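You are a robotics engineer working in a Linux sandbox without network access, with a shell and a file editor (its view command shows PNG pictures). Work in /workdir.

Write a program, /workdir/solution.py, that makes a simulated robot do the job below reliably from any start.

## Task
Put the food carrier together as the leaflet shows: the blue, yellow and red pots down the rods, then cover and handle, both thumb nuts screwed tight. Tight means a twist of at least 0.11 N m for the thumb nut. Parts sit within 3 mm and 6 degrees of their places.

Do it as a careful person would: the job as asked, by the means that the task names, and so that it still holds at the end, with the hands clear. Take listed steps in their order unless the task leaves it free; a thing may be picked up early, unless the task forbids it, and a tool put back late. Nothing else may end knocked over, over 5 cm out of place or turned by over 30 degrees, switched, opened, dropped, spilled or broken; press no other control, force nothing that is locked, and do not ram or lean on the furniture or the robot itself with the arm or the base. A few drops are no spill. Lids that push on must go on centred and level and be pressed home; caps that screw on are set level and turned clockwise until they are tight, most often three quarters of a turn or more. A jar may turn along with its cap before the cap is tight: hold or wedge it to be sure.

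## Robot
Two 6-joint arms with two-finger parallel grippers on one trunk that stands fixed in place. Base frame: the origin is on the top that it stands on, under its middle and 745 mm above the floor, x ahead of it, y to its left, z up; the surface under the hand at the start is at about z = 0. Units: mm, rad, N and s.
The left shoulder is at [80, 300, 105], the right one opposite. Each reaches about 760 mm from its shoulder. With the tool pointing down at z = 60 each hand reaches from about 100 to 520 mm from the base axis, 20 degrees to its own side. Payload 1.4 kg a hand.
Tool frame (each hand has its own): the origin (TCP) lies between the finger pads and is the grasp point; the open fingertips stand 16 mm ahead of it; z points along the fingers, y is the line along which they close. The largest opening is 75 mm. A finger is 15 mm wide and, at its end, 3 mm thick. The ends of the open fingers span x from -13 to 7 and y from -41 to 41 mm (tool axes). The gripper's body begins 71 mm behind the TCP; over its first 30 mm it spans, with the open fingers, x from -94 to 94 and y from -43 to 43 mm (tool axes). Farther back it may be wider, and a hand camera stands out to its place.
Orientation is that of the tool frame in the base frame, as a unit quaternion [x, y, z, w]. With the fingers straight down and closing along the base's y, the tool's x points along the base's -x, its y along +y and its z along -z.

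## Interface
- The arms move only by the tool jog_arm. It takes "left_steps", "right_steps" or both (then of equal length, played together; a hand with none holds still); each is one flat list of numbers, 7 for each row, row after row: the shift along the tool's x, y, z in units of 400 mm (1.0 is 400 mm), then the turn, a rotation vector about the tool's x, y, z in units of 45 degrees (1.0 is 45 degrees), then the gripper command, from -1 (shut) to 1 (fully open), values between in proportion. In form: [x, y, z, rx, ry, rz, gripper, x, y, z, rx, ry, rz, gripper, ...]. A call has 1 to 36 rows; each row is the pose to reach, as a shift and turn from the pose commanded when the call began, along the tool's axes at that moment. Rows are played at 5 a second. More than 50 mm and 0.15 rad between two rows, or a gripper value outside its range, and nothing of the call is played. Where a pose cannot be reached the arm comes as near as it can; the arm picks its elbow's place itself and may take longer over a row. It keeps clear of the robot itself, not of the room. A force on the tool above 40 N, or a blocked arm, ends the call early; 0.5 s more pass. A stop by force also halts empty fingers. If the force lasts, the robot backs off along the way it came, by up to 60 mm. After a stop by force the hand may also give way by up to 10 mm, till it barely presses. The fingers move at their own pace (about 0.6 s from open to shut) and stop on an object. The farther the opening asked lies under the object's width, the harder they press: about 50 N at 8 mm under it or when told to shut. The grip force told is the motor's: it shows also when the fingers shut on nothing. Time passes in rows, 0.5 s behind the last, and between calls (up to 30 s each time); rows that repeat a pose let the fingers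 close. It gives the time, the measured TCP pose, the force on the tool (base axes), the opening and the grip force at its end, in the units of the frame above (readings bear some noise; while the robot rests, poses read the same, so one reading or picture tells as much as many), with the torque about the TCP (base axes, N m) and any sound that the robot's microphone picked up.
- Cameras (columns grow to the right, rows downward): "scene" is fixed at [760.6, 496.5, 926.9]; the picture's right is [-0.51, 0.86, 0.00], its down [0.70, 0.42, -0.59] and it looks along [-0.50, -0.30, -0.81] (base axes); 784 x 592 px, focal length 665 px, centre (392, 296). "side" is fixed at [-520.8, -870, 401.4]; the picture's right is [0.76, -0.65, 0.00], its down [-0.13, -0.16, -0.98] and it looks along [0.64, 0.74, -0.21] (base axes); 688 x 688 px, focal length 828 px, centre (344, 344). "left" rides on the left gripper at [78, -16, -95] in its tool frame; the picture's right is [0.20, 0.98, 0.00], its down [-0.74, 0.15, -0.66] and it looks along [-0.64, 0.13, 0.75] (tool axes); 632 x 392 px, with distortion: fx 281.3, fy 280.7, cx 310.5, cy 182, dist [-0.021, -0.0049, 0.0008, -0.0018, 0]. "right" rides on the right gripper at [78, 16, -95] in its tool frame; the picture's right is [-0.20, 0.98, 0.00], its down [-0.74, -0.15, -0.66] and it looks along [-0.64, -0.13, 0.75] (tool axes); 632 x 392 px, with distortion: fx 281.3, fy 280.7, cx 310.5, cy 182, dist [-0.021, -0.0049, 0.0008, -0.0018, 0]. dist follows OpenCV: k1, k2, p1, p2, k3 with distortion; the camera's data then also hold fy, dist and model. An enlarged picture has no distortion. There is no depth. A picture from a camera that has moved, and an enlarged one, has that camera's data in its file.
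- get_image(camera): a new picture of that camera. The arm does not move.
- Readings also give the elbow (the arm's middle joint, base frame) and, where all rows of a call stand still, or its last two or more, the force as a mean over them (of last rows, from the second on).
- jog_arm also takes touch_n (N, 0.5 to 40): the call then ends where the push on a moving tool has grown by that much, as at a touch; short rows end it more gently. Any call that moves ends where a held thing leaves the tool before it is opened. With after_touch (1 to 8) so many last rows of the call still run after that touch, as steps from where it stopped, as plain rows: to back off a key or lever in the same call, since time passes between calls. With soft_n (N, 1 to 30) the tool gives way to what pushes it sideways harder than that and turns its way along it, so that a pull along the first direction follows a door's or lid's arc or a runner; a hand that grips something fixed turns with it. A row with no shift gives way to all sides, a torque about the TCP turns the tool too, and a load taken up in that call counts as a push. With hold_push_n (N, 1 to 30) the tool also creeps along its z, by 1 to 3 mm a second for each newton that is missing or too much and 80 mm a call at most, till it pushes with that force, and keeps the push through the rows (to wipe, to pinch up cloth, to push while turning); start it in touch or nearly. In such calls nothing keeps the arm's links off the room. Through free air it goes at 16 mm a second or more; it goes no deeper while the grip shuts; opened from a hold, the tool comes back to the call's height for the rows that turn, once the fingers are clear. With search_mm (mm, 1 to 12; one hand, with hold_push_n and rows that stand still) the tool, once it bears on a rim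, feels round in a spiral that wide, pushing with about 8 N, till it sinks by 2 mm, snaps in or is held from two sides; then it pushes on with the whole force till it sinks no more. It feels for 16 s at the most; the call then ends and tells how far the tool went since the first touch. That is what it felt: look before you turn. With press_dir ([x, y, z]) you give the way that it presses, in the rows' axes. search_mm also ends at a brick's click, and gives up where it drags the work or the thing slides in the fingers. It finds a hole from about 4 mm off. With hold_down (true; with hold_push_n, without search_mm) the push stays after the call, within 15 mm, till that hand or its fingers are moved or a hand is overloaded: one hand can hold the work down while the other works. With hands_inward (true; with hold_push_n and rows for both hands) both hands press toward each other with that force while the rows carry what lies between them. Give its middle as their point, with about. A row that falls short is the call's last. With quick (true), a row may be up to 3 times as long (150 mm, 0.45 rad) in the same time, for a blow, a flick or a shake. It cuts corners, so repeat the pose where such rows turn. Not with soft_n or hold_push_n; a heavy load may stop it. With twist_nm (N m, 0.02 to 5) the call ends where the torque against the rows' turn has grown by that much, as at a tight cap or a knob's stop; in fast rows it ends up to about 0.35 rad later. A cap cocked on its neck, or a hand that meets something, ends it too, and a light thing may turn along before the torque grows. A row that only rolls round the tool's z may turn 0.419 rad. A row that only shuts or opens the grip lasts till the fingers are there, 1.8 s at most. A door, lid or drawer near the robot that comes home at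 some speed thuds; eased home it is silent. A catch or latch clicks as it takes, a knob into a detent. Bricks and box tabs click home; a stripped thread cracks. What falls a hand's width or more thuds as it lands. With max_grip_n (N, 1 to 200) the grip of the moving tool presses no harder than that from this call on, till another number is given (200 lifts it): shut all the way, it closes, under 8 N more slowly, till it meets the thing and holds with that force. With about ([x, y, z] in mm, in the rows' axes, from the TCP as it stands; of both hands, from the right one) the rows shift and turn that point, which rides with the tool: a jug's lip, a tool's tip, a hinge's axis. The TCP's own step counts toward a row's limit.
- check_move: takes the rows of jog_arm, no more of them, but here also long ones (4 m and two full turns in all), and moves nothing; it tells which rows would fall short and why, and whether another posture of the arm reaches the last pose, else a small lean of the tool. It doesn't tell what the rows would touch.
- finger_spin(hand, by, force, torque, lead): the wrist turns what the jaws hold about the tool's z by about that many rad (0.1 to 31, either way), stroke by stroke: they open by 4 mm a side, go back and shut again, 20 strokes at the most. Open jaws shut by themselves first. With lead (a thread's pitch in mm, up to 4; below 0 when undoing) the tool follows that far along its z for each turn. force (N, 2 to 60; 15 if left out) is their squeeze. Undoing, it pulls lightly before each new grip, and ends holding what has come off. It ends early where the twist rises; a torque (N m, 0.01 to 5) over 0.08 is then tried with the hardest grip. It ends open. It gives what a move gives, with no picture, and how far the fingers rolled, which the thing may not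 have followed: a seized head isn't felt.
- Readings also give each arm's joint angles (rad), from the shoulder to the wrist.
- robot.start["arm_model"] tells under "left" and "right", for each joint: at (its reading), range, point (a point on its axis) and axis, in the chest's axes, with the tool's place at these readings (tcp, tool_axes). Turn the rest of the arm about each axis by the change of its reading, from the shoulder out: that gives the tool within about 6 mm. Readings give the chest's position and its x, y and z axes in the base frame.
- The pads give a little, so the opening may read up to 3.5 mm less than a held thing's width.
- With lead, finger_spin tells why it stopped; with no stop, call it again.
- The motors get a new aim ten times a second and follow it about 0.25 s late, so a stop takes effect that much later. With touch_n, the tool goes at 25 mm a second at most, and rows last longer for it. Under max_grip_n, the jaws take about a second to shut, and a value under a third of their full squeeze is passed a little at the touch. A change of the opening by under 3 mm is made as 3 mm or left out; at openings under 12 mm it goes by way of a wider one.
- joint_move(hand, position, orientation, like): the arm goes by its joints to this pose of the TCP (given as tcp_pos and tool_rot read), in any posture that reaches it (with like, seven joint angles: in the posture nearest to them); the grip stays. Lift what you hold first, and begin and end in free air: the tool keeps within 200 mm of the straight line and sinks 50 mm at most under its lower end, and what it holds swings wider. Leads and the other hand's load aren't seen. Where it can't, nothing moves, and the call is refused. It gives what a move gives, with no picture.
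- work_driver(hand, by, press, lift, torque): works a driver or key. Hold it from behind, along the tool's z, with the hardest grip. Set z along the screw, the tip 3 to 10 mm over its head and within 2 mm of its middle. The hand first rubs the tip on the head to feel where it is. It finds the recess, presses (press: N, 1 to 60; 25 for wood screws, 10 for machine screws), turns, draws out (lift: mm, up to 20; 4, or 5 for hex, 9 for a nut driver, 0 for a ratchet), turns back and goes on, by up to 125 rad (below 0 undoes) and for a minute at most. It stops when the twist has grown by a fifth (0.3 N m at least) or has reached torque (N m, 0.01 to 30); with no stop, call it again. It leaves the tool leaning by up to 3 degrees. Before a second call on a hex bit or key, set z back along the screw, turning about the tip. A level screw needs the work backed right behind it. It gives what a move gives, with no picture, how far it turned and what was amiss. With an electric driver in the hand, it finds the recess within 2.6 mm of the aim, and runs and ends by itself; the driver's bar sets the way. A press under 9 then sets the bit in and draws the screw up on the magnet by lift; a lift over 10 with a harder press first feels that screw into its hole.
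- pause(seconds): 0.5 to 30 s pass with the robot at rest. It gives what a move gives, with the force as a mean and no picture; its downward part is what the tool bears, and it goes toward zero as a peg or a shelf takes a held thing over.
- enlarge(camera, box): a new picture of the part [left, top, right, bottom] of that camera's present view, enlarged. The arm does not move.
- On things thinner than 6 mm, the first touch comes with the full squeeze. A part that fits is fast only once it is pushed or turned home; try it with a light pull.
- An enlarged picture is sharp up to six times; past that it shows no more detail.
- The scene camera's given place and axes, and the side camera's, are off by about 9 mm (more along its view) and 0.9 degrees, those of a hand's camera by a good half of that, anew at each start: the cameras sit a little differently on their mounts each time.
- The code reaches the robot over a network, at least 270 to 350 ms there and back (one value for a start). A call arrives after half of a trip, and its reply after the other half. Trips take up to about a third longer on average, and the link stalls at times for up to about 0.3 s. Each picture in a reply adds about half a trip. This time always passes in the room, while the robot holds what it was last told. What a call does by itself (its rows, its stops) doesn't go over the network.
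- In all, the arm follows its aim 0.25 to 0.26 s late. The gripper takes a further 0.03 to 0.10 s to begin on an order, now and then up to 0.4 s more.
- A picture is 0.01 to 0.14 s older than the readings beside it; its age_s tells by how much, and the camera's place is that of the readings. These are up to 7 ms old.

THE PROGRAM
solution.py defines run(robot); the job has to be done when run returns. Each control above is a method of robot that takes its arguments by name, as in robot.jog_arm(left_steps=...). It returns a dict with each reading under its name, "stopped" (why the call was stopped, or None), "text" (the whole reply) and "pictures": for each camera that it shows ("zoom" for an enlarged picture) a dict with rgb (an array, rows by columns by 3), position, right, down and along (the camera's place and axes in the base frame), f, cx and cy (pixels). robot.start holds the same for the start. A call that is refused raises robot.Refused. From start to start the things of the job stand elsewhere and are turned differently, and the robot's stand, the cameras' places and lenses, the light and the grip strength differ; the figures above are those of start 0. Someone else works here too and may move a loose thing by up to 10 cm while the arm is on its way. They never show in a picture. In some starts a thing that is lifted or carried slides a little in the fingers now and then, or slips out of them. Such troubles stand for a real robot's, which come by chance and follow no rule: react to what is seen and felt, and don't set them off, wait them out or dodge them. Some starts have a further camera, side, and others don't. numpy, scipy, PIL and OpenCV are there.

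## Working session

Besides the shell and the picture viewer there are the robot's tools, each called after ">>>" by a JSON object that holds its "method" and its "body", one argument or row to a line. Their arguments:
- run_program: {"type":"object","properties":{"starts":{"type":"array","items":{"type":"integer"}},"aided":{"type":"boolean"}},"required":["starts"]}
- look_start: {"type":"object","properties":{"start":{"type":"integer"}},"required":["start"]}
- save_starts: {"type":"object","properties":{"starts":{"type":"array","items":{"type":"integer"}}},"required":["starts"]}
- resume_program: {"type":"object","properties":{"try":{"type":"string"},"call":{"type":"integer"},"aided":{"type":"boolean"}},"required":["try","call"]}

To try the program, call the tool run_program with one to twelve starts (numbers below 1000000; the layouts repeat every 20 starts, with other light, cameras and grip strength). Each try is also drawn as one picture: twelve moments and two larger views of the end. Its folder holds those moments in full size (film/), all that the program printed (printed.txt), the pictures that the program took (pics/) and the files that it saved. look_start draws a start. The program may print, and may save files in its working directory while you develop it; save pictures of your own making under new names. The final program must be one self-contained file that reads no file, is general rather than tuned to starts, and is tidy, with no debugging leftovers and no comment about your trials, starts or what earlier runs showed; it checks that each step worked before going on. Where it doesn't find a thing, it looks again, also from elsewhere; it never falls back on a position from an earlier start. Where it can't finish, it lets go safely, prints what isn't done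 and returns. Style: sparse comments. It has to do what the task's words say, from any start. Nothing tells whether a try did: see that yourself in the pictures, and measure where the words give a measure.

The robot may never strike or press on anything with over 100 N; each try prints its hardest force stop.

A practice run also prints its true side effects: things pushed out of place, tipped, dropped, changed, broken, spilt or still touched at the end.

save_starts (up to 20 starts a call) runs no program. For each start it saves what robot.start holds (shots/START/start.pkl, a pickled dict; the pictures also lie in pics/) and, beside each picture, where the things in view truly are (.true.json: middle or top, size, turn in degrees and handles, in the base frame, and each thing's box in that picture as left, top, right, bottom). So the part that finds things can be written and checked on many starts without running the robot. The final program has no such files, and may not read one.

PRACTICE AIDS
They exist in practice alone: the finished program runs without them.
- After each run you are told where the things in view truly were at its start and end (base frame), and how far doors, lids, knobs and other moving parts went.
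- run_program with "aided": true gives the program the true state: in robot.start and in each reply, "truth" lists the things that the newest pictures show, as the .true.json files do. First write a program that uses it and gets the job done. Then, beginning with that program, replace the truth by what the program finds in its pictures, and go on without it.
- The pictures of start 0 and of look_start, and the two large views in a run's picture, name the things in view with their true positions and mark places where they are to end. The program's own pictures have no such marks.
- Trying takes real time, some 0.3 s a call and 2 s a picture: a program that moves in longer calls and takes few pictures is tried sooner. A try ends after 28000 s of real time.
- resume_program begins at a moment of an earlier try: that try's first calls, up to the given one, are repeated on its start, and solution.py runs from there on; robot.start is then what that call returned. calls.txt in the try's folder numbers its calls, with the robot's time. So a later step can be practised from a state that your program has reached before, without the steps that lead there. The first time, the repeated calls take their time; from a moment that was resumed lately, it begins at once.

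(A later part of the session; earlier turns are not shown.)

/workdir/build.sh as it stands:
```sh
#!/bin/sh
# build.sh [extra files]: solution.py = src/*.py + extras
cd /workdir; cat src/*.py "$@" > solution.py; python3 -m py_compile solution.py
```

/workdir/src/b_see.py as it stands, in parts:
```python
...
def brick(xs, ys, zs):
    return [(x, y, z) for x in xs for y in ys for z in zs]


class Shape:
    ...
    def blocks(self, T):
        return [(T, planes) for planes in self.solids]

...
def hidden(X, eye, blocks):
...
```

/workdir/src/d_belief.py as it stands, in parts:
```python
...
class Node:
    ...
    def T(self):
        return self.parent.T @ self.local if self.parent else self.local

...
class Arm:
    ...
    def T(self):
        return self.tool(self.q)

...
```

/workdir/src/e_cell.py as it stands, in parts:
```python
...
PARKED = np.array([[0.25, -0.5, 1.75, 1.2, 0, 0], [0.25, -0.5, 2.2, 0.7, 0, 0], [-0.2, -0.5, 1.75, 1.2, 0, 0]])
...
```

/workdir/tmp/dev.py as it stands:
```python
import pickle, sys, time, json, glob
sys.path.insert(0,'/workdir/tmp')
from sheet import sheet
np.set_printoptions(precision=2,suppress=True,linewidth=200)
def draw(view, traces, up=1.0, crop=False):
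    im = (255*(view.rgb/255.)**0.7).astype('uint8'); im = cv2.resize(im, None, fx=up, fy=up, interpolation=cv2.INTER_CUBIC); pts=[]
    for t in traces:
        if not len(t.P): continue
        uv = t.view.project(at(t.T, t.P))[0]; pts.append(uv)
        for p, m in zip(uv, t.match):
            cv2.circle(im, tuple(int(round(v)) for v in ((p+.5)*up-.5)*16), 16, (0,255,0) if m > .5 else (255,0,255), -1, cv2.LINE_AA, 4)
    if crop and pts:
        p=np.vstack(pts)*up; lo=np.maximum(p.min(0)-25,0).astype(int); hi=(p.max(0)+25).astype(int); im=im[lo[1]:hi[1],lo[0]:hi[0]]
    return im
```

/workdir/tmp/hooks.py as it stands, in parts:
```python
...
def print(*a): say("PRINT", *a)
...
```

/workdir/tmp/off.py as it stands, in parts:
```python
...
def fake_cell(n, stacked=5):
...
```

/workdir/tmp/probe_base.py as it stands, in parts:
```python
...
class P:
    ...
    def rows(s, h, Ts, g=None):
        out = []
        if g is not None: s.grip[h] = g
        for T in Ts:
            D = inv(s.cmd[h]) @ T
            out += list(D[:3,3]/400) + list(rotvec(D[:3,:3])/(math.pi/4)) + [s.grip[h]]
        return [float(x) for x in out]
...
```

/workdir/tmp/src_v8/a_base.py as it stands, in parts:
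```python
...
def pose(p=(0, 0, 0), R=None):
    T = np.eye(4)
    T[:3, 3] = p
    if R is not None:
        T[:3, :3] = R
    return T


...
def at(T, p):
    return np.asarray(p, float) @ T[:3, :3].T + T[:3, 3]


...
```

>>> {"method": "run_program", "body": {
  "starts": [276,262,265,274,910,923,909,926],
  "aided": true
}}

```text
start 276: the program ran to its end; ended at 116 s after 51 calls; force stops 0; side effects: none; picture: runs/040_start276/film.png
truly, at the start (base frame, mm): carrier frame middle [387.0, 164.0, 76.0], turned -74.0 degrees; blue enamel pot middle [320.0, -133.0, 27.0], turned 0.0 degrees; yellow enamel pot middle [320.0, 537.0, 27.0], turned 0.0 degrees; red enamel pot middle [320.0, 387.0, 27.0], turned 0.0 degrees; enamel cover middle [320.0, -283.0, 20.0], turned 0.0 degrees; carrying handle middle [455.0, 462.0, 32.0], turned -90.0 degrees; thumb nut middle [452.0, -148.0, 13.0], turned -90.0 degrees; thumb nut middle [452.0, -228.0, 13.0], turned -90.0 degrees; cover tray middle [355.0, -208.0, 6.0], turned -90.0 degrees; pot tray middle [355.0, 462.0, 6.0], turned -90.0 degrees; grooved pillar middle [296.0, -313.0, -110.0], turned -90.0 degrees; food carrier leaflet middle [607.0, 121.0, 133.0], turned -89.0 degrees; folded teal t-shirt middle [506.0, -198.0, -127.0], turned -89.0 degrees; folded teal t-shirt middle [505.0, -206.0, -148.0], turned -91.0 degrees; linen tray middle [505.0, -203.0, -157.0], turned -90.0 degrees; pane tray middle [200.0, -203.0, -149.0], turned -90.0 degrees
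truly, at the end (base frame, mm): carrier frame middle [387.0, 164.0, 76.0], turned -74.0 degrees; blue enamel pot middle [320.0, -133.0, 27.0], turned 0.0 degrees; yellow enamel pot middle [320.0, 537.0, 27.0], turned 0.0 degrees; red enamel pot middle [320.0, 387.0, 27.0], turned 0.0 degrees; enamel cover middle [320.0, -283.0, 20.0], turned 0.0 degrees; carrying handle middle [455.0, 462.0, 32.0], turned -90.0 degrees; thumb nut middle [452.0, -148.0, 13.0], turned -90.0 degrees; thumb nut middle [452.0, -228.0, 13.0], turned -90.0 degrees; pot tray middle [355.0, 462.0, 6.0], turned -90.0 degrees; cover tray middle [355.0, -208.0, 6.0], turned -90.0 degrees; grooved pillar middle [296.0, -313.0, -110.0], turned -90.0 degrees; balcony door left sash middle [289.0, 741.0, 362.0], slid to 0.0 (shut 0.0, open 600.0); food carrier leaflet middle [607.0, 121.0, 133.0], turned -89.0 degrees; pane tray middle [200.0, -203.0, -149.0], turned -90.0 degrees
truly, parts that move: balcony door left sash slides from 0 (shut) to 600 (open) mm: 0 at the start, 0 to 0 on the way, 0 at the end; brown carton back bottom flap turns from 90 (shut) to 0 (open) degrees: 0 at the start, 0 to 0 on the way, 0 at the end; brown carton front bottom flap turns from 90 (shut) to 0 (open) degrees: 0 at the start, 0 to 0 on the way, 0 at the end; brown carton left bottom flap turns from 90 (shut) to 0 (open) degrees: 0 at the start, 0 to 0 on the way, 0 at the end

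start 262: the program ran to its end; ended at 32 s after 18 calls; force stops 0; side effects: none; picture: runs/040_start262/film.png
truly, at the start (base frame, mm): carrier frame middle [389.0, 120.0, 76.0], turned -177.0 degrees; blue enamel pot middle [317.0, -117.0, 27.0], turned 1.0 degrees; yellow enamel pot middle [308.0, 553.0, 27.0], turned 2.0 degrees; red enamel pot middle [313.0, 403.0, 27.0], turned 2.0 degrees; enamel cover middle [319.0, -267.0, 20.0], turned 1.0 degrees; carrying handle middle [445.0, 482.0, 32.0], turned -88.0 degrees; thumb nut middle [449.0, -130.0, 13.0], turned -89.0 degrees; thumb nut middle [450.0, -210.0, 13.0], turned -89.0 degrees; cover tray middle [353.0, -192.0, 6.0], turned -89.0 degrees; pot tray middle [345.0, 479.0, 6.0], turned -88.0 degrees; grooved pillar middle [296.0, -313.0, -110.0], turned -90.0 degrees; food carrier leaflet middle [611.0, 113.0, 133.0], turned -90.0 degrees; grooved pillar middle [232.0, -313.0, -110.0], turned -90.0 degrees; linen tray middle [505.0, -203.0, -157.0], turned -90.0 degrees; pane tray middle [200.0, -203.0, -149.0], turned -90.0 degrees
truly, at the end (base frame, mm): carrier frame middle [389.0, 120.0, 76.0], turned -177.0 degrees; blue enamel pot middle [317.0, -117.0, 27.0], turned 1.0 degrees; yellow enamel pot middle [308.0, 553.0, 27.0], turned 2.0 degrees; red enamel pot middle [313.0, 403.0, 27.0], turned 2.0 degrees; enamel cover middle [319.0, -267.0, 20.0], turned 1.0 degrees; carrying handle middle [445.0, 482.0, 32.0], turned -88.0 degrees; thumb nut middle [449.0, -130.0, 13.0], turned -89.0 degrees; thumb nut middle [450.0, -210.0, 13.0], turned -89.0 degrees; pot tray middle [345.0, 479.0, 6.0], turned -88.0 degrees; cover tray middle [353.0, -192.0,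 6.0], turned -89.0 degrees; grooved pillar middle [296.0, -313.0, -110.0], turned -90.0 degrees; grooved pillar middle [232.0, -313.0, -110.0], turned -90.0 degrees; food carrier leaflet middle [611.0, 113.0, 133.0], turned -90.0 degrees; fittings tray middle [200.0, 452.0, -282.0], turned -90.0 degrees
truly, parts that move: balcony door left sash slides from 0 (shut) to 600 (open) mm: 0 at the start, 0 to 0 on the way, 0 at the end

start 265: the program ran to its end; ended at 54 s after 28 calls; force stops 0; side effects: none; picture: runs/040_start265/film.png
truly, at the start (base frame, mm): carrier frame middle [385.0, 116.0, 76.0], turned 9.0 degrees; blue enamel pot middle [320.0, -133.0, 27.0], turned 0.0 degrees; yellow enamel pot middle [310.0, 545.0, 27.0], turned -2.0 degrees; red enamel pot middle [279.0, 397.0, 27.0], turned -173.0 degrees; enamel cover middle [320.0, -283.0, 20.0], turned 0.0 degrees; carrying handle middle [442.0, 465.0, 32.0], turned -92.0 degrees; thumb nut middle [452.0, -148.0, 13.0], turned -90.0 degrees; thumb nut middle [452.0, -228.0, 13.0], turned -90.0 degrees; cover tray middle [355.0, -208.0, 6.0], turned -90.0 degrees; pot tray middle [342.0, 469.0, 6.0], turned -92.0 degrees; grooved pillar middle [296.0, -313.0, -110.0], turned -90.0 degrees; food carrier leaflet middle [605.0, 127.0, 133.0], turned -90.0 degrees; grooved pillar middle [232.0, -313.0, -110.0], turned -90.0 degrees; folded teal t-shirt middle [505.0, -206.0, -148.0], turned -91.0 degrees; linen tray middle [505.0, -203.0, -157.0], turned -90.0 degrees; grooved pillar middle [168.0, -313.0, -110.0], turned -90.0 degrees
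truly, at the end (base frame, mm): carrier frame middle [385.0, 116.0, 76.0], turned 9.0 degrees; blue enamel pot middle [320.0, -133.0, 27.0], turned 0.0 degrees; yellow enamel pot middle [310.0, 545.0, 27.0], turned -2.0 degrees; red enamel pot middle [279.0, 397.0, 27.0], turned -173.0 degrees; enamel cover middle [320.0, -283.0, 20.0], turned 0.0 degrees; carrying handle middle [442.0, 465.0, 32.0], turned -92.0 degrees; thumb nut middle [452.0, -148.0, 13.0], turned -90.0 degrees; thumb nut middle [452.0, -228.0, 13.0], turned -90.0 degrees; pot tray middle [342.0, 469.0, 6.0], turned -92.0 degrees; cover tray middle [355.0, -208.0, 6.0], turned -90.0 degrees; grooved pillar middle [296.0, -313.0, -110.0], turned -90.0 degrees; grooved pillar middle [232.0, -313.0, -110.0], turned -90.0 degrees; grooved pillar middle [168.0, -313.0, -110.0], turned -90.0 degrees; grooved pillar middle [104.0, -313.0, -110.0], turned -90.0 degrees; balcony door left sash middle [289.0, 741.0, 362.0], slid to 0.0 (shut 0.0, open 600.0); food carrier leaflet middle [605.0, 127.0, 133.0], turned -90.0 degrees
truly, parts that move: balcony door left sash slides from 0 (shut) to 600 (open) mm: 0 at the start, 0 to 0 on the way, 0 at the end

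start 274: the program ran to its end; ended at 32 s after 18 calls; force stops 0; side effects: none; picture: runs/040_start274/film.png
truly, at the start (base frame, mm): carrier frame middle [392.0, 142.0, 76.0], turned -97.0 degrees; blue enamel pot middle [320.0, -133.0, 27.0], turned 0.0 degrees; yellow enamel pot middle [300.0, 543.0, 27.0], turned -1.0 degrees; red enamel pot middle [260.0, 382.0, 27.0], turned -88.0 degrees; enamel cover middle [320.0, -283.0, 20.0], turned 0.0 degrees; carrying handle middle [434.0, 466.0, 32.0], turned -91.0 degrees; thumb nut middle [452.0, -148.0, 13.0], turned -90.0 degrees; thumb nut middle [452.0, -228.0, 13.0], turned -90.0 degrees; cover tray middle [355.0, -208.0, 6.0], turned -90.0 degrees; pot tray middle [334.0, 467.0, 6.0], turned -91.0 degrees; grooved pillar middle [296.0, -313.0, -110.0], turned -90.0 degrees; food carrier leaflet middle [605.0, 127.0, 133.0], turned -90.0 degrees; grooved pillar middle [232.0, -313.0, -110.0], turned -90.0 degrees; linen tray middle [505.0, -203.0, -157.0], turned -90.0 degrees; pane tray middle [200.0, -203.0, -149.0], turned -90.0 degrees
truly, at the end (base frame, mm): carrier frame middle [392.0, 142.0, 76.0], turned -97.0 degrees; blue enamel pot middle [320.0, -133.0, 27.0], turned 0.0 degrees; yellow enamel pot middle [300.0, 543.0, 27.0], turned -1.0 degrees; red enamel pot middle [260.0, 382.0, 27.0], turned -88.0 degrees; enamel cover middle [320.0, -283.0, 20.0], turned 0.0 degrees; carrying handle middle [434.0, 466.0, 32.0], turned -91.0 degrees; thumb nut middle [452.0, -148.0, 13.0], turned -90.0 degrees; thumb nut middle [452.0, -228.0, 13.0], turned -90.0 degrees; cover tray middle [355.0, -208.0, 6.0], turned -90.0 degrees; pot tray middle [334.0, 467.0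, 6.0], turned -91.0 degrees; grooved pillar middle [296.0, -313.0, -110.0], turned -90.0 degrees; grooved pillar middle [232.0, -313.0, -110.0], turned -90.0 degrees; pane tray middle [200.0, -203.0, -149.0], turned -90.0 degrees; linen tray middle [505.0, -203.0, -157.0], turned -90.0 degrees; balcony door left sash middle [289.0, 741.0, 362.0], slid to 0.0 (shut 0.0, open 600.0); food carrier leaflet middle [605.0, 127.0, 133.0], turned -90.0 degrees
truly, parts that move: balcony door left sash slides from 0 (shut) to 600 (open) mm: 0 at the start, 0 to 0 on the way, 0 at the end

start 910: the program ran to its end; ended at 47 s after 28 calls; force stops 0; side effects: none; picture: runs/040_start910/film.png
truly, at the start (base frame, mm): carrier frame middle [390.0, 73.0, 76.0], turned -19.0 degrees; blue enamel pot middle [320.0, -133.0, 27.0], turned 0.0 degrees; yellow enamel pot middle [320.0, 537.0, 27.0], turned 0.0 degrees; red enamel pot middle [301.0, 380.0, 27.0], turned 13.0 degrees; enamel cover middle [320.0, -283.0, 20.0], turned 0.0 degrees; carrying handle middle [455.0, 462.0, 32.0], turned -90.0 degrees; thumb nut middle [452.0, -148.0, 13.0], turned -90.0 degrees; thumb nut middle [452.0, -228.0, 13.0], turned -90.0 degrees; cover tray middle [355.0, -208.0, 6.0], turned -90.0 degrees; pot tray middle [355.0, 462.0, 6.0], turned -90.0 degrees; grooved pillar middle [296.0, -313.0, -110.0], turned -90.0 degrees; food carrier leaflet middle [605.0, 127.0, 133.0], turned -90.0 degrees; grooved pillar middle [232.0, -313.0, -110.0], turned -90.0 degrees; linen tray middle [505.0, -203.0, -157.0], turned -90.0 degrees; grooved pillar middle [168.0, -313.0, -110.0], turned -90.0 degrees; pane tray middle [200.0, -203.0, -149.0], turned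 -90.0 degrees
truly, at the end (base frame, mm): carrier frame middle [390.0, 73.0, 76.0], turned -19.0 degrees; blue enamel pot middle [320.0, -133.0, 27.0], turned 0.0 degrees; yellow enamel pot middle [320.0, 537.0, 27.0], turned 0.0 degrees; red enamel pot middle [301.0, 380.0, 27.0], turned 13.0 degrees; enamel cover middle [320.0, -283.0, 20.0], turned 0.0 degrees; carrying handle middle [455.0, 462.0, 32.0], turned -90.0 degrees; thumb nut middle [452.0, -148.0, 13.0], turned -90.0 degrees; thumb nut middle [452.0, -228.0, 13.0], turned -90.0 degrees; cover tray middle [355.0, -208.0, 6.0], turned -90.0 degrees; pot tray middle [355.0, 462.0, 6.0], turned -90.0 degrees; grooved pillar middle [296.0, -313.0, -110.0], turned -90.0 degrees; grooved pillar middle [232.0, -313.0, -110.0], turned -90.0 degrees; grooved pillar middle [168.0, -313.0, -110.0], turned -90.0 degrees; pane tray middle [200.0, -203.0, -149.0], turned -90.0 degrees; linen tray middle [505.0, -203.0, -157.0], turned -90.0 degrees; balcony door left sash middle [289.0, 741.0, 362.0], slid to 0.0 (shut 0.0, open 600.0)
truly, parts that move: balcony door left sash slides from 0 (shut) to 600 (open) mm: 0 at the start, 0 to 0 on the way, 0 at the end

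start 923: the program ran to its end; ended at 39 s after 22 calls; force stops 0; side effects: none; picture: runs/040_start923/film.png
truly, at the start (base frame, mm): carrier frame middle [400.0, 175.0, 76.0], turned 80.0 degrees; blue enamel pot middle [320.0, -133.0, 27.0], turned 0.0 degrees; yellow enamel pot middle [320.0, 537.0, 27.0], turned 0.0 degrees; red enamel pot middle [320.0, 387.0, 27.0], turned 0.0 degrees; enamel cover middle [320.0, -283.0, 20.0], turned 0.0 degrees; carrying handle middle [455.0, 462.0, 32.0], turned -90.0 degrees; thumb nut middle [452.0, -148.0, 13.0], turned -90.0 degrees; thumb nut middle [452.0, -228.0, 13.0], turned -90.0 degrees; cover tray middle [355.0, -208.0, 6.0], turned -90.0 degrees; pot tray middle [355.0, 462.0, 6.0], turned -90.0 degrees; food carrier leaflet middle [605.0, 127.0, 133.0], turned -90.0 degrees
truly, at the end (base frame, mm): carrier frame middle [400.0, 175.0, 76.0], turned 80.0 degrees; blue enamel pot middle [320.0, -133.0, 27.0], turned 0.0 degrees; yellow enamel pot middle [320.0, 537.0, 27.0], turned 0.0 degrees; red enamel pot middle [320.0, 387.0, 27.0], turned 0.0 degrees; enamel cover middle [320.0, -283.0, 20.0], turned 0.0 degrees; carrying handle middle [455.0, 462.0, 32.0], turned -90.0 degrees; thumb nut middle [452.0, -148.0, 13.0], turned -90.0 degrees; thumb nut middle [452.0, -228.0, 13.0], turned -90.0 degrees; pot tray middle [355.0, 462.0, 6.0], turned -90.0 degrees; cover tray middle [355.0, -208.0, 6.0], turned -90.0 degrees; food carrier leaflet middle [605.0, 127.0, 133.0], turned -90.0 degrees; balcony door left sash middle [289.0, 741.0, 362.0], slid to 0.0 (shut 0.0, open 600.0)
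truly, parts that move: balcony door left sash slides from 0 (shut) to 600 (open) mm: 0 at the start, 0 to 0 on the way, 0 at the end

start 909: the program ran to its end; ended at 34 s after 19 calls; force stops 0; side effects: none; picture: runs/040_start909/film.png
truly, at the start (base frame, mm): carrier frame middle [391.0, 64.0, 76.0], turned 125.0 degrees; blue enamel pot middle [320.0, -183.0, 27.0], turned 0.0 degrees; yellow enamel pot middle [320.0, 487.0, 27.0], turned 0.0 degrees; red enamel pot middle [305.0, 322.0, 27.0], turned 166.0 degrees; enamel cover middle [320.0, -333.0, 20.0], turned 0.0 degrees; carrying handle middle [455.0, 412.0, 32.0], turned -90.0 degrees; thumb nut middle [452.0, -198.0, 13.0], turned -90.0 degrees; thumb nut middle [452.0, -278.0, 13.0], turned -90.0 degrees; cover tray middle [355.0, -258.0, 6.0], turned -90.0 degrees; pot tray middle [355.0, 412.0, 6.0], turned -90.0 degrees; grooved pillar middle [296.0, -363.0, -110.0], turned -90.0 degrees; folded teal t-shirt middle [506.0, -248.0, -127.0], turned -89.0 degrees; folded teal t-shirt middle [505.0, -256.0, -148.0], turned -91.0 degrees; grooved pillar middle [232.0, -363.0, -110.0], turned -90.0 degrees; food carrier leaflet middle [605.0, 77.0, 133.0], turned -90.0 degrees; linen tray middle [505.0, -253.0, -157.0], turned -90.0 degrees
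truly, at the end (base frame, mm): carrier frame middle [391.0, 64.0, 76.0], turned 125.0 degrees; blue enamel pot middle [320.0, -183.0, 27.0], turned 0.0 degrees; yellow enamel pot middle [320.0, 487.0, 27.0], turned 0.0 degrees; red enamel pot middle [305.0, 322.0, 27.0], turned 166.0 degrees; enamel cover middle [320.0, -333.0, 20.0], turned 0.0 degrees; carrying handle middle [455.0, 412.0, 32.0], turned -90.0 degrees; thumb nut middle [452.0, -198.0, 13.0], turned -90.0 degrees; thumb nut middle [452.0, -278.0, 13.0], turned -90.0 degrees; pot tray middle [355.0, 412.0, 6.0], turned -90.0 degrees; cover tray middle [355.0, -258.0, 6.0], turned -90.0 degrees; balcony door left sash middle [289.0, 691.0, 362.0], slid to 0.0 (shut 0.0, open 600.0); grooved pillar middle [296.0, -363.0, -110.0], turned -90.0 degrees; grooved pillar middle [232.0, -363.0, -110.0], turned -90.0 degrees; grooved pillar middle [168.0, -363.0, -110.0], turned -90.0 degrees; grooved pillar middle [104.0, -363.0, -110.0], turned -90.0 degrees; pane tray middle [200.0, -253.0, -149.0], turned -90.0 degrees
truly, parts that move: balcony door left sash slides from 0 (shut) to 600 (open) mm: 0 at the start, 0 to 0 on the way, 0 at the end

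start 926: the program ran to its end; ended at 85 s after 46 calls; force stops 0; side effects: none; picture: runs/040_start926/film.png
truly, at the start (base frame, mm): carrier frame middle [367.0, 98.0, 76.0], turned 98.0 degrees; blue enamel pot middle [316.0, -105.0, 27.0], turned 0.0 degrees; yellow enamel pot middle [310.0, 547.0, 27.0], turned -2.0 degrees; red enamel pot middle [303.0, 397.0, 27.0], turned -2.0 degrees; enamel cover middle [316.0, -255.0, 20.0], turned 0.0 degrees; carrying handle middle [441.0, 467.0, 32.0], turned -92.0 degrees; thumb nut middle [448.0, -119.0, 13.0], turned -90.0 degrees; thumb nut middle [448.0, -199.0, 13.0], turned -90.0 degrees; cover tray middle [351.0, -180.0, 6.0], turned -90.0 degrees; pot tray middle [341.0, 471.0, 6.0], turned -92.0 degrees; grooved pillar middle [296.0, -313.0, -110.0], turned -90.0 degrees; grooved pillar middle [232.0, -313.0, -110.0], turned -90.0 degrees; food carrier leaflet middle [610.0, 95.0, 133.0], turned -90.0 degrees; folded teal t-shirt middle [505.0, -206.0, -148.0], turned -91.0 degrees; linen tray middle [505.0, -203.0, -157.0], turned -90.0 degrees; grooved pillar middle [168.0, -313.0, -110.0], turned -90.0 degrees
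truly, at the end (base frame, mm): carrier frame middle [367.0, 98.0, 76.0], turned 98.0 degrees; blue enamel pot middle [316.0, -105.0, 27.0], turned 0.0 degrees; yellow enamel pot middle [310.0, 547.0, 27.0], turned -2.0 degrees; red enamel pot middle [303.0, 397.0, 27.0], turned -2.0 degrees; enamel cover middle [316.0, -255.0, 20.0], turned 0.0 degrees; carrying handle middle [441.0, 467.0, 32.0], turned -92.0 degrees; thumb nut middle [448.0, -119.0, 13.0], turned -90.0 degrees; thumb nut middle [448.0, -199.0, 13.0], turned -90.0 degrees; pot tray middle [341.0, 471.0, 6.0], turned -92.0 degrees; cover tray middle [351.0, -180.0, 6.0], turned -90.0 degrees; grooved pillar middle [296.0, -313.0, -110.0], turned -90.0 degrees; grooved pillar middle [232.0, -313.0, -110.0], turned -90.0 degrees; grooved pillar middle [168.0, -313.0, -110.0], turned -90.0 degrees; food carrier leaflet middle [610.0, 95.0, 133.0], turned -90.0 degrees; balcony door left sash middle [289.0, 741.0, 362.0], slid to 0.0 (shut 0.0, open 600.0)
truly, parts that move: balcony door left sash slides from 0 (shut) to 600 (open) mm: 0 at the start, 0 to 0 on the way, 0 at the end
```

```bash
cd /workdir; tail -n 14 runs/040_start262/log.txt | cut -c1-200; for s in 276 265 910 923 926; do echo $s; grep -E "TINTS|matches (pot|handle)" runs/040_start$s/log.txt | cut -c1-170 | tail -n 9; done
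```

```text
  File "solution.py", line 2113, in stack_up
    take_stock(cell)
    ~~~~~~~~~~^^^^^^
  File "solution.py", line 1428, in take_stock
    name_pots(cell)
    ~~~~~~~~~^^^^^^
  File "solution.py", line 2189, in g
    if after: after(r, b, *a, **k)
              ~~~~~^^^^^^^^^^^^^^^
  File "solution.py", line 2325, in _named
    say("TINTS after", [(p.name, "%.2f" % p.tint, norm(p.T[:2, 3] - [t for t in STATE["truth"] if t["name"] == p.name.replace(" pot", " enamel pot")][0]["centre"][:2]).round()) for p in cell.pots if a
                                                  ^^^^^^^^^^^^^^^^^^^^^^^^^^^^^^^^^^^^^^^^^^^^^^^^^^^^^^^^^^^^^^^^^^^^^^^^^^^^^^^^^^^^^^^^^^^^^^^^^^^^^^^^^^^^^^^^^^^^^^^^^^^
AttributeError: 'float' object has no attribute 'round'

276
   62 c28   matches pot [ 400 -160] (130, 130) [('0.81', 0, (317, -131))] 0.4s
   71 c32   matches pot [400 160] (130, 130) [] 0.4s
   81 c36   matches pot [ 220 -160] (130, 130) [('0.80', 0, (315, -131)), ('0.53', 0, (281, -265))] 0.4s
   92 c40   matches pot [220 160] (130, 130) [] 0.4s
  101 c44   matches pot [ 400 -320] (130, 130) [('0.52', 0, (295, -296))] 0.4s
  109 c48   matches pot [400 320] (130, 130) [('0.79', 0, (313, 390))] 0.3s
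  109 c49   matches pot [315. 391.] (35, 35) [('0.82', 0, (314, 390)), ('0.82', 0, (314, 390))] 0.2s
  115 c51 TINTS before [('1.64', 'TRUE [320.0, -133.0, 27.0] y'), ('0.63', 'TRUE [320.0, 537.0, 27.0] ya'), ('0.34', 'TRUE [320.0, 387.0, 27.0] ya')]
    say("TINTS after", [(p.name, "%.2f" % p.tint, norm(p.T[:2, 3] - [t for t in STATE["truth"] if t["name"] == p.name.replace(" pot", " enamel pot")][0]["centre"][:2]).ro
265
   12 c5   matches pot [360.   0.] (240, 750) [('0.82', 0, (311, 542)), ('0.77', 0, (319, -137)), ('0.77', 0, (283, 395)), ('0.65', 0, (335, -263)), ('0.58', 0, (381, 109
   12 c5   matches handle [360.   0.] (240, 750) [('0.79', 0, (444, 462))] 0.9s
   12 c8   matches pot [304. 541.] (35, 35) [('0.84', 0, (308, 540)), ('0.84', 0, (308, 540))] 0.2s
   12 c11   matches handle [444. 465.] (35, 35) [('0.76', 0, (446, 465)), ('0.76', 0, (446, 465))] 0.2s
   12 c12   matches pot [ 322. -134.] (35, 35) [('0.82', 0, (322, -133)), ('0.82', 0, (322, -133))] 0.2s
   12 c13   matches pot [282. 397.] (35, 35) [('0.84', 0, (281, 397)), ('0.84', 0, (281, 396))] 0.2s
   12 c14 TINTS before [('0.66', 'TRUE [310.0, 545.0, 27.0] ya'), ('2.67', 'TRUE [320.0, -133.0, 27.0] y'), ('0.26', 'TRUE [279.0, 397.0, 27.0] ya')]
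    say("TINTS after", [(p.name, "%.2f" % p.tint, norm(p.T[:2, 3] - [t for t in STATE["truth"] if t["name"] == p.name.replace(" pot", " enamel pot")][0]["centre"][:2]).ro
910
   12 c5   matches pot [360.   0.] (240, 750) [('0.80', 0, (324, 559)), ('0.76', 0, (309, 404)), ('0.76', 0, (319, -107)), ('0.66', 0, (341, -230))] 1.5s
   12 c5   matches handle [360.   0.] (240, 750) [('0.80', 0, (459, 484))] 0.8s
   12 c7   matches pot [320. 542.] (35, 35) [('0.83', 0, (320, 541)), ('0.83', 0, (320, 541))] 0.2s
   12 c8   matches handle [456. 465.] (35, 35) [('0.77', 0, (458, 465)), ('0.77', 0, (458, 465))] 0.2s
   12 c9   matches pot [302. 385.] (35, 35) [('0.82', 0, (302, 385)), ('0.82', 0, (302, 385))] 0.2s
   12 c10   matches pot [ 317. -128.] (35, 35) [('0.83', 0, (316, -128)), ('0.83', 0, (316, -128))] 0.2s
   12 c15 TINTS before [('0.62', 'TRUE [320.0, 537.0, 27.0] ya'), ('0.28', 'TRUE [301.0, 380.0, 27.0] ya'), ('2.25', 'TRUE [320.0, -133.0, 27.0] y')]
    say("TINTS after", [(p.name, "%.2f" % p.tint, norm(p.T[:2, 3] - [t for t in STATE["truth"] if t["name"] == p.name.replace(" pot", " enamel pot")][0]["centre"][:2]).ro
923
   12 c5   matches pot [360.   0.] (240, 750) [('0.74', 0, (352, 404)), ('0.73', 0, (347, -113)), ('0.70', 0, (354, 552)), ('0.64', 0, (323, -285))] 2.6s
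   12 c5   matches handle [360.   0.] (240, 750) [('0.72', 0, (486, 473))] 0.7s
   12 c9   matches pot [356. 396.] (35, 35) [('0.83', 0, (353, 391)), ('0.83', 0, (353, 391))] 0.2s
   12 c10   matches pot [ 345. -130.] (35, 35) [('0.82', 0, (345, -128)), ('0.82', 0, (345, -128))] 0.2s
   12 c11   matches handle [490. 464.] (35, 35) [('0.76', 0, (488, 462)), ('0.76', 0, (488, 462))] 0.2s
   12 c12   matches pot [356. 538.] (35, 35) [('0.80', 0, (356, 538)), ('0.80', 0, (356, 538))] 0.2s
   30 c18 TINTS before [('0.21', 'TRUE [320.0, 387.0, 27.0] ya'), ('2.69', 'TRUE [320.0, -133.0, 27.0] y'), ('0.84', 'TRUE [320.0, 537.0, 27.0] ya')]
    say("TINTS after", [(p.name, "%.2f" % p.tint, norm(p.T[:2, 3] - [t for t in STATE["truth"] if t["name"] == p.name.replace(" pot", " enamel pot")][0]["centre"][:2]).ro
926
   12 c5   matches pot [360.   0.] (240, 750) [('0.78', 0, (300, 412)), ('0.77', 0, (306, -88)), ('0.75', 0, (308, 561)), ('0.67', 0, (319, -209)), ('0.63', 0, (357, 111)
   12 c5   matches handle [360.   0.] (240, 750) [('0.79', 0, (437, 479))] 0.9s
   12 c7   matches handle [445. 478.] (35, 35) [('0.76', 0, (445, 477)), ('0.76', 0, (445, 477))] 0.2s
   12 c9   matches pot [308. 412.] (35, 35) [('0.82', 0, (307, 412)), ('0.82', 0, (307, 412))] 0.2s
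   12 c10   matches pot [316. -90.] (35, 35) [('0.83', 0, (315, -90)), ('0.83', 0, (315, -90))] 0.2s
   12 c11   matches pot [316. 562.] (35, 35) [('0.83', 0, (315, 562)), ('0.83', 0, (315, 562))] 0.2s
   12 c14 TINTS before [('0.35', 'TRUE [303.0, 397.0, 27.0] ya'), ('2.41', 'TRUE [316.0, -105.0, 27.0] y'), ('0.58', 'TRUE [310.0, 547.0, 27.0] ya')]
    say("TINTS after", [(p.name, "%.2f" % p.tint, norm(p.T[:2, 3] - [t for t in STATE["truth"] if t["name"] == p.name.replace(" pot", " enamel pot")][0]["centre"][:2]).ro
```

```bash
cd /workdir; sed -i 's/\[:2\])\.round())/[:2]) \/\/ 1)/' tmp/sab.py; grep -n "TINTS after" tmp/sab.py | cut -c150-300; grep -E " c(5|1[0-9]) " runs/040_start276/log.txt | grep -E "matches pot" | cut -c1-170; cat > tmp/t17.py <<'EOF'
exec(open('/workdir/tmp/off.py').read())
import os
def shares(cell,q):
    arm=cell.arms['left']; B=arm.blocks(q,75)
    return [hidden(at(p.T,p.shape.rows[::4,:3]),cell.scene.T[:3,3],B).mean() for p in (cell.pots[2],cell.pots[1],cell.handle)]
opts=np.vstack([PARKED,[[-0.45,-0.5,1.75,1.2,0,0],[0.55,-0.5,1.75,1.2,0,0]]])
for n in sorted(map(int,os.listdir('shots'))):
    cell=fake_cell(n,0); S=np.array([shares(cell,q) for q in opts])
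    if S[0].max()>0.25:
        arm=cell.arms['left']; ch=[]
        for spot in ((360,-250),(360,100),(360,430)):
            points = at(pose([*spot, 0]), brick(*[(-90, -30, 30, 90)] * 2, (0, 60, 120)))
            ch.append(int(np.argmin([hidden(points, cell.scene.T[:3, 3], arm.blocks(q, 75)).mean() + 0.1 * k for k, q in enumerate(PARKED)])))
        print(n,cell.scene.T[:3,3].round(),ch,' '.join(str(s) for s in S))
EOF
python3 tmp/t17.py
```

```text
")][0]["centre"][:2]) // 1) for p in cell.pots if any(t["name"] == p.name.replace(" pot", " enamel pot") for t in STATE["truth"])])
   12 c5   matches pot [360.   0.] (240, 750) [('0.75', 0, (301, -93)), ('0.74', 0, (297, 575)), ('0.70', 0, (290, -233)), ('0.64', 0, (359, 203))] 2.2s
   12 c10   matches pot [ 317. -128.] (35, 35) [('0.82', 0, (317, -127)), ('0.82', 0, (317, -127))] 0.2s
   12 c11   matches pot [313. 542.] (35, 35) [('0.78', 0, (313, 542)), ('0.78', 0, (313, 542))] 0.2s
   12 c12   matches pot [360.   0.] (240, 750) [('0.75', 0, (315, -128)), ('0.74', 0, (312, 541)), ('0.71', 0, (304, -267)), ('0.62', 0, (372, 168))] 2.5s
   30 c14   matches pot [360.   0.] (240, 750) [('0.75', 0, (310, 540)), ('0.75', 0, (316, -128)), ('0.71', 0, (304, -268))] 3.4s
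   39 c18   matches pot [360.   0.] (130, 130) [('0.68', 0, (317, -128))] 0.4s
276 [-197.  125. 1388.] [0, 0, 2] [0.85 0.11 0.77] [0.87 0.   0.45] [0.66 0.   0.  ] [0.45 0.   0.  ] [0.47 0.57 0.32]
921 [-165. -265.  899.] [0, 0, 0] [0.04 0.4  0.58] [0.32 0.65 1.  ] [0.33 0.02 1.  ] [0.57 0.11 1.  ] [0.  0.2 0. ]
```

```bash
cd /workdir; ./build.sh tmp/hooks.py tmp/sab.py
```

```text
(no output)
```

>>> {"method": "run_program", "body": {
  "starts": [276,262,265,274,921,923,926],
  "aided": true
}}

```text
start 276: the program ran to its end; ended at 1080 s after 623 calls; force stops 0; side effects: none; picture: runs/041_start276/film.png
truly, at the start (base frame, mm): carrier frame middle [387.0, 164.0, 76.0], turned -74.0 degrees; blue enamel pot middle [320.0, -133.0, 27.0], turned 0.0 degrees; yellow enamel pot middle [320.0, 537.0, 27.0], turned 0.0 degrees; red enamel pot middle [320.0, 387.0, 27.0], turned 0.0 degrees; enamel cover middle [320.0, -283.0, 20.0], turned 0.0 degrees; carrying handle middle [455.0, 462.0, 32.0], turned -90.0 degrees; thumb nut middle [452.0, -148.0, 13.0], turned -90.0 degrees; thumb nut middle [452.0, -228.0, 13.0], turned -90.0 degrees; cover tray middle [355.0, -208.0, 6.0], turned -90.0 degrees; pot tray middle [355.0, 462.0, 6.0], turned -90.0 degrees; grooved pillar middle [296.0, -313.0, -110.0], turned -90.0 degrees; food carrier leaflet middle [607.0, 121.0, 133.0], turned -89.0 degrees; folded teal t-shirt middle [506.0, -198.0, -127.0], turned -89.0 degrees; folded teal t-shirt middle [505.0, -206.0, -148.0], turned -91.0 degrees; linen tray middle [505.0, -203.0, -157.0], turned -90.0 degrees; pane tray middle [200.0, -203.0, -149.0], turned -90.0 degrees
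truly, at the end (base frame, mm): carrier frame middle [387.0, 164.0, 76.0], turned -74.0 degrees; blue enamel pot middle [387.0, 164.0, 28.0], turned -74.0 degrees; yellow enamel pot middle [387.0, 163.0, 68.0], turned -74.0 degrees; red enamel pot middle [387.0, 164.0, 108.0], turned -74.0 degrees; enamel cover middle [386.0, 164.0, 138.0], turned -74.0 degrees; carrying handle middle [387.0, 163.0, 164.0], turned 106.0 degrees; thumb nut middle [367.0, 233.0, 155.0], turned 172.0 degrees; thumb nut middle [407.0, 95.0, 155.0], turned 7.0 degrees; pot tray middle [355.0, 462.0, 6.0], turned -90.0 degrees; cover tray middle [355.0, -208.0, 6.0], turned -90.0 degrees; grooved pillar middle [296.0, -313.0, -110.0], turned -90.0 degrees; balcony door left sash middle [289.0, 741.0, 362.0], slid to 0.0 (shut 0.0, open 600.0); food carrier leaflet middle [607.0, 121.0, 133.0], turned -89.0 degrees
truly, parts that move: balcony door left sash slides from 0 (shut) to 600 (open) mm: 0 at the start, 0 to 0 on the way, 0 at the end; brown carton back bottom flap turns from 90 (shut) to 0 (open) degrees: 0 at the start, 0 to 0 on the way, 0 at the end; brown carton front bottom flap turns from 90 (shut) to 0 (open) degrees: 0 at the start, 0 to 0 on the way, 0 at the end; brown carton left bottom flap turns from 90 (shut) to 0 (open) degrees: 0 at the start, 0 to 0 on the way, 0 at the end

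start 262: the program ran to its end; ended at 1047 s after 637 calls; force stops 0; side effects: none; picture: runs/041_start262/film.png
truly, at the start (base frame, mm): carrier frame middle [389.0, 120.0, 76.0], turned -177.0 degrees; blue enamel pot middle [317.0, -117.0, 27.0], turned 1.0 degrees; yellow enamel pot middle [308.0, 553.0, 27.0], turned 2.0 degrees; red enamel pot middle [313.0, 403.0, 27.0], turned 2.0 degrees; enamel cover middle [319.0, -267.0, 20.0], turned 1.0 degrees; carrying handle middle [445.0, 482.0, 32.0], turned -88.0 degrees; thumb nut middle [449.0, -130.0, 13.0], turned -89.0 degrees; thumb nut middle [450.0, -210.0, 13.0], turned -89.0 degrees; cover tray middle [353.0, -192.0, 6.0], turned -89.0 degrees; pot tray middle [345.0, 479.0, 6.0], turned -88.0 degrees; grooved pillar middle [296.0, -313.0, -110.0], turned -90.0 degrees; food carrier leaflet middle [611.0, 113.0, 133.0], turned -90.0 degrees; grooved pillar middle [232.0, -313.0, -110.0], turned -90.0 degrees; linen tray middle [505.0, -203.0, -157.0], turned -90.0 degrees; pane tray middle [200.0, -203.0, -149.0], turned -90.0 degrees
truly, at the end (base frame, mm): carrier frame middle [385.0, 114.0, 76.0], turned -168.0 degrees; blue enamel pot middle [384.0, 114.0, 28.0], turned 12.0 degrees; yellow enamel pot middle [385.0, 114.0, 68.0], turned 12.0 degrees; red enamel pot middle [385.0, 114.0, 108.0], turned 12.0 degrees; enamel cover middle [385.0, 115.0, 138.0], turned 12.0 degrees; carrying handle middle [384.0, 115.0, 164.0], turned -168.0 degrees; thumb nut middle [455.0, 129.0, 155.0], turned -153.0 degrees; thumb nut middle [314.0, 100.0, 155.0], turned -5.0 degrees; pot tray middle [345.0, 479.0, 6.0], turned -88.0 degrees; cover tray middle [353.0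, -192.0, 6.0], turned -89.0 degrees; grooved pillar middle [296.0, -313.0, -110.0], turned -90.0 degrees; grooved pillar middle [232.0, -313.0, -110.0], turned -90.0 degrees; balcony door left sash middle [289.0, 741.0, 362.0], slid to 0.0 (shut 0.0, open 600.0); food carrier leaflet middle [611.0, 113.0, 133.0], turned -90.0 degrees
truly, parts that move: balcony door left sash slides from 0 (shut) to 600 (open) mm: 0 at the start, 0 to 0 on the way, 0 at the end

start 265: the program ran to its end; ended at 906 s after 526 calls; force stops 0; side effects: none; picture: runs/041_start265/film.png
truly, at the start (base frame, mm): carrier frame middle [385.0, 116.0, 76.0], turned 9.0 degrees; blue enamel pot middle [320.0, -133.0, 27.0], turned 0.0 degrees; yellow enamel pot middle [310.0, 545.0, 27.0], turned -2.0 degrees; red enamel pot middle [279.0, 397.0, 27.0], turned -173.0 degrees; enamel cover middle [320.0, -283.0, 20.0], turned 0.0 degrees; carrying handle middle [442.0, 465.0, 32.0], turned -92.0 degrees; thumb nut middle [452.0, -148.0, 13.0], turned -90.0 degrees; thumb nut middle [452.0, -228.0, 13.0], turned -90.0 degrees; cover tray middle [355.0, -208.0, 6.0], turned -90.0 degrees; pot tray middle [342.0, 469.0, 6.0], turned -92.0 degrees; grooved pillar middle [296.0, -313.0, -110.0], turned -90.0 degrees; food carrier leaflet middle [605.0, 127.0, 133.0], turned -90.0 degrees; grooved pillar middle [232.0, -313.0, -110.0], turned -90.0 degrees; folded teal t-shirt middle [505.0, -206.0, -148.0], turned -91.0 degrees; linen tray middle [505.0, -203.0, -157.0], turned -90.0 degrees; grooved pillar middle [168.0, -313.0, -110.0], turned -90.0 degrees
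truly, at the end (base frame, mm): carrier frame middle [381.0, 112.0, 76.0], turned 18.0 degrees; blue enamel pot middle [380.0, 111.0, 28.0], turned 18.0 degrees; yellow enamel pot middle [381.0, 111.0, 68.0], turned 18.0 degrees; red enamel pot middle [382.0, 112.0, 108.0], turned -162.0 degrees; enamel cover middle [381.0, 112.0, 138.0], turned 18.0 degrees; carrying handle middle [381.0, 112.0, 164.0], turned -162.0 degrees; thumb nut middle [449.0, 134.0, 155.0], turned -176.0 degrees; thumb nut middle [312.0, 90.0, 155.0], turned -17.0 degrees; pot tray middle [342.0, 469.0, 6.0], turned -92.0 degrees; cover tray middle [355.0, -208.0, 6.0], turned -90.0 degrees; grooved pillar middle [296.0, -313.0, -110.0], turned -90.0 degrees; grooved pillar middle [232.0, -313.0, -110.0], turned -90.0 degrees; grooved pillar middle [168.0, -313.0, -110.0], turned -90.0 degrees; balcony door left sash middle [289.0, 741.0, 362.0], slid to 0.0 (shut 0.0, open 600.0); grooved pillar middle [104.0, -313.0, -110.0], turned -90.0 degrees; food carrier leaflet middle [605.0, 127.0, 133.0], turned -90.0 degrees
truly, parts that move: balcony door left sash slides from 0 (shut) to 600 (open) mm: 0 at the start, 0 to 0 on the way, 0 at the end

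start 274: the program ran to its end; ended at 1005 s after 568 calls; force stops 0; side effects: none; picture: runs/041_start274/film.png
truly, at the start (base frame, mm): carrier frame middle [392.0, 142.0, 76.0], turned -97.0 degrees; blue enamel pot middle [320.0, -133.0, 27.0], turned 0.0 degrees; yellow enamel pot middle [300.0, 543.0, 27.0], turned -1.0 degrees; red enamel pot middle [260.0, 382.0, 27.0], turned -88.0 degrees; enamel cover middle [320.0, -283.0, 20.0], turned 0.0 degrees; carrying handle middle [434.0, 466.0, 32.0], turned -91.0 degrees; thumb nut middle [452.0, -148.0, 13.0], turned -90.0 degrees; thumb nut middle [452.0, -228.0, 13.0], turned -90.0 degrees; cover tray middle [355.0, -208.0, 6.0], turned -90.0 degrees; pot tray middle [334.0, 467.0, 6.0], turned -91.0 degrees; grooved pillar middle [296.0, -313.0, -110.0], turned -90.0 degrees; food carrier leaflet middle [605.0, 127.0, 133.0], turned -90.0 degrees; grooved pillar middle [232.0, -313.0, -110.0], turned -90.0 degrees; linen tray middle [505.0, -203.0, -157.0], turned -90.0 degrees; pane tray middle [200.0, -203.0, -149.0], turned -90.0 degrees
truly, at the end (base frame, mm): carrier frame middle [394.0, 154.0, 76.0], turned -98.0 degrees; blue enamel pot middle [394.0, 153.0, 28.0], turned 82.0 degrees; yellow enamel pot middle [395.0, 153.0, 68.0], turned -98.0 degrees; red enamel pot middle [395.0, 154.0, 108.0], turned -98.0 degrees; enamel cover middle [394.0, 153.0, 138.0], turned 81.0 degrees; carrying handle middle [394.0, 154.0, 164.0], turned -98.0 degrees; thumb nut middle [384.0, 83.0, 155.0], turned 22.0 degrees; thumb nut middle [404.0, 226.0, 155.0], turned -93.0 degrees; pot tray middle [334.0, 467.0, 6.0], turned -91.0 degrees; cover tray middle [355.0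, -208.0, 6.0], turned -90.0 degrees; grooved pillar middle [296.0, -313.0, -110.0], turned -90.0 degrees; grooved pillar middle [232.0, -313.0, -110.0], turned -90.0 degrees; balcony door left sash middle [289.0, 741.0, 362.0], slid to 0.0 (shut 0.0, open 600.0); food carrier leaflet middle [605.0, 127.0, 133.0], turned -90.0 degrees
truly, parts that move: balcony door left sash slides from 0 (shut) to 600 (open) mm: 0 at the start, 0 to 0 on the way, 0 at the end

start 921: the program ran to its end; ended at 813 s after 497 calls; force stops 0; side effects: none; picture: runs/041_start921/film.png
truly, at the start (base frame, mm): carrier frame middle [389.0, 165.0, 76.0], turned -72.0 degrees; blue enamel pot middle [320.0, -83.0, 27.0], turned 0.0 degrees; yellow enamel pot middle [305.0, 605.0, 27.0], turned 2.0 degrees; red enamel pot middle [310.0, 455.0, 27.0], turned 2.0 degrees; enamel cover middle [320.0, -233.0, 20.0], turned 0.0 degrees; carrying handle middle [443.0, 535.0, 32.0], turned -88.0 degrees; thumb nut middle [452.0, -98.0, 13.0], turned -90.0 degrees; thumb nut middle [452.0, -178.0, 13.0], turned -90.0 degrees; cover tray middle [355.0, -158.0, 6.0], turned -90.0 degrees; food carrier leaflet middle [609.0, 262.0, 133.0], turned -91.0 degrees; pot tray middle [343.0, 532.0, 6.0], turned -88.0 degrees; linen tray middle [505.0, -153.0, -157.0], turned -90.0 degrees; pane tray middle [200.0, -153.0, -149.0], turned -90.0 degrees
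truly, at the end (base frame, mm): carrier frame middle [388.0, 163.0, 76.0], turned -67.0 degrees; blue enamel pot middle [387.0, 163.0, 28.0], turned -68.0 degrees; yellow enamel pot middle [388.0, 163.0, 68.0], turned -67.0 degrees; red enamel pot middle [388.0, 162.0, 108.0], turned -67.0 degrees; enamel cover middle [386.0, 163.0, 138.0], turned 113.0 degrees; carrying handle middle [387.0, 162.0, 164.0], turned 112.0 degrees; thumb nut middle [360.0, 229.0, 155.0], turned -43.0 degrees; thumb nut middle [415.0, 96.0, 155.0], turned -22.0 degrees; pot tray middle [343.0, 532.0, 6.0], turned -88.0 degrees; cover tray middle [355.0, -158.0, 6.0], turned -90.0 degrees; food carrier leaflet middle [609.0, 262.0, 133.0], turned -91.0 degrees; balcony door left sash middle [289.0, 791.0, 362.0], slid to 0.0 (shut 0.0, open 600.0)
truly, parts that move: balcony door left sash slides from 0 (shut) to 600 (open) mm: 0 at the start, 0 to 0 on the way, 0 at the end

start 923: the program ran to its end; ended at 1105 s after 624 calls; force stops 0; side effects: none; picture: runs/041_start923/film.png
truly, at the start (base frame, mm): carrier frame middle [400.0, 175.0, 76.0], turned 80.0 degrees; blue enamel pot middle [320.0, -133.0, 27.0], turned 0.0 degrees; yellow enamel pot middle [320.0, 537.0, 27.0], turned 0.0 degrees; red enamel pot middle [320.0, 387.0, 27.0], turned 0.0 degrees; enamel cover middle [320.0, -283.0, 20.0], turned 0.0 degrees; carrying handle middle [455.0, 462.0, 32.0], turned -90.0 degrees; thumb nut middle [452.0, -148.0, 13.0], turned -90.0 degrees; thumb nut middle [452.0, -228.0, 13.0], turned -90.0 degrees; cover tray middle [355.0, -208.0, 6.0], turned -90.0 degrees; pot tray middle [355.0, 462.0, 6.0], turned -90.0 degrees; food carrier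 leaflet middle [605.0, 127.0, 133.0], turned -90.0 degrees
truly, at the end (base frame, mm): carrier frame middle [399.0, 170.0, 76.0], turned 87.0 degrees; blue enamel pot middle [400.0, 170.0, 28.0], turned 87.0 degrees; yellow enamel pot middle [400.0, 170.0, 68.0], turned -93.0 degrees; red enamel pot middle [400.0, 169.0, 108.0], turned -93.0 degrees; enamel cover middle [401.0, 170.0, 138.0], turned 87.0 degrees; carrying handle middle [399.0, 170.0, 164.0], turned -93.0 degrees; thumb nut middle [395.0, 98.0, 155.0], turned -56.0 degrees; thumb nut middle [403.0, 242.0, 155.0], turned -176.0 degrees; cover tray middle [355.0, -208.0, 6.0], turned -90.0 degrees; pot tray middle [355.0, 462.0, 6.0], turned -90.0 degrees; balcony door left sash middle [289.0, 741.0, 362.0], slid to 0.0 (shut 0.0, open 600.0); food carrier leaflet middle [605.0, 127.0, 133.0], turned -90.0 degrees
truly, parts that move: balcony door left sash slides from 0 (shut) to 600 (open) mm: 0 at the start, 0 to 0 on the way, 0 at the end

start 926: the program ran to its end; ended at 1184 s after 641 calls; force stops 0; side effects: none; picture: runs/041_start926/film.png
truly, at the start (base frame, mm): carrier frame middle [367.0, 98.0, 76.0], turned 98.0 degrees; blue enamel pot middle [316.0, -105.0, 27.0], turned 0.0 degrees; yellow enamel pot middle [310.0, 547.0, 27.0], turned -2.0 degrees; red enamel pot middle [303.0, 397.0, 27.0], turned -2.0 degrees; enamel cover middle [316.0, -255.0, 20.0], turned 0.0 degrees; carrying handle middle [441.0, 467.0, 32.0], turned -92.0 degrees; thumb nut middle [448.0, -119.0, 13.0], turned -90.0 degrees; thumb nut middle [448.0, -199.0, 13.0], turned -90.0 degrees; cover tray middle [351.0, -180.0, 6.0], turned -90.0 degrees; pot tray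 middle [341.0, 471.0, 6.0], turned -92.0 degrees; grooved pillar middle [296.0, -313.0, -110.0], turned -90.0 degrees; grooved pillar middle [232.0, -313.0, -110.0], turned -90.0 degrees; food carrier leaflet middle [610.0, 95.0, 133.0], turned -90.0 degrees; folded teal t-shirt middle [505.0, -206.0, -148.0], turned -91.0 degrees; linen tray middle [505.0, -203.0, -157.0], turned -90.0 degrees; grooved pillar middle [168.0, -313.0, -110.0], turned -90.0 degrees
truly, at the end (base frame, mm): carrier frame middle [366.0, 98.0, 76.0], turned 99.0 degrees; blue enamel pot middle [366.0, 99.0, 28.0], turned 99.0 degrees; yellow enamel pot middle [367.0, 97.0, 68.0], turned -81.0 degrees; red enamel pot middle [366.0, 97.0, 108.0], turned -81.0 degrees; enamel cover middle [367.0, 99.0, 138.0], turned 99.0 degrees; carrying handle middle [367.0, 98.0, 164.0], turned 99.0 degrees; thumb nut middle [355.0, 169.0, 155.0], turned -100.0 degrees; thumb nut middle [377.0, 27.0, 155.0], turned 24.0 degrees; pot tray middle [342.0, 471.0, 6.0], turned -92.0 degrees; cover tray middle [351.0, -180.0, 6.0], turned -90.0 degrees; grooved pillar middle [296.0, -313.0, -110.0], turned -90.0 degrees; grooved pillar middle [232.0, -313.0, -110.0], turned -90.0 degrees; grooved pillar middle [168.0, -313.0, -110.0], turned -90.0 degrees; balcony door left sash middle [289.0, 741.0, 362.0], slid to 0.0 (shut 0.0, open 600.0)
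truly, parts that move: balcony door left sash slides from 0 (shut) to 600 (open) mm: 0 at the start, 0 to 0 on the way, 0 at the end
```

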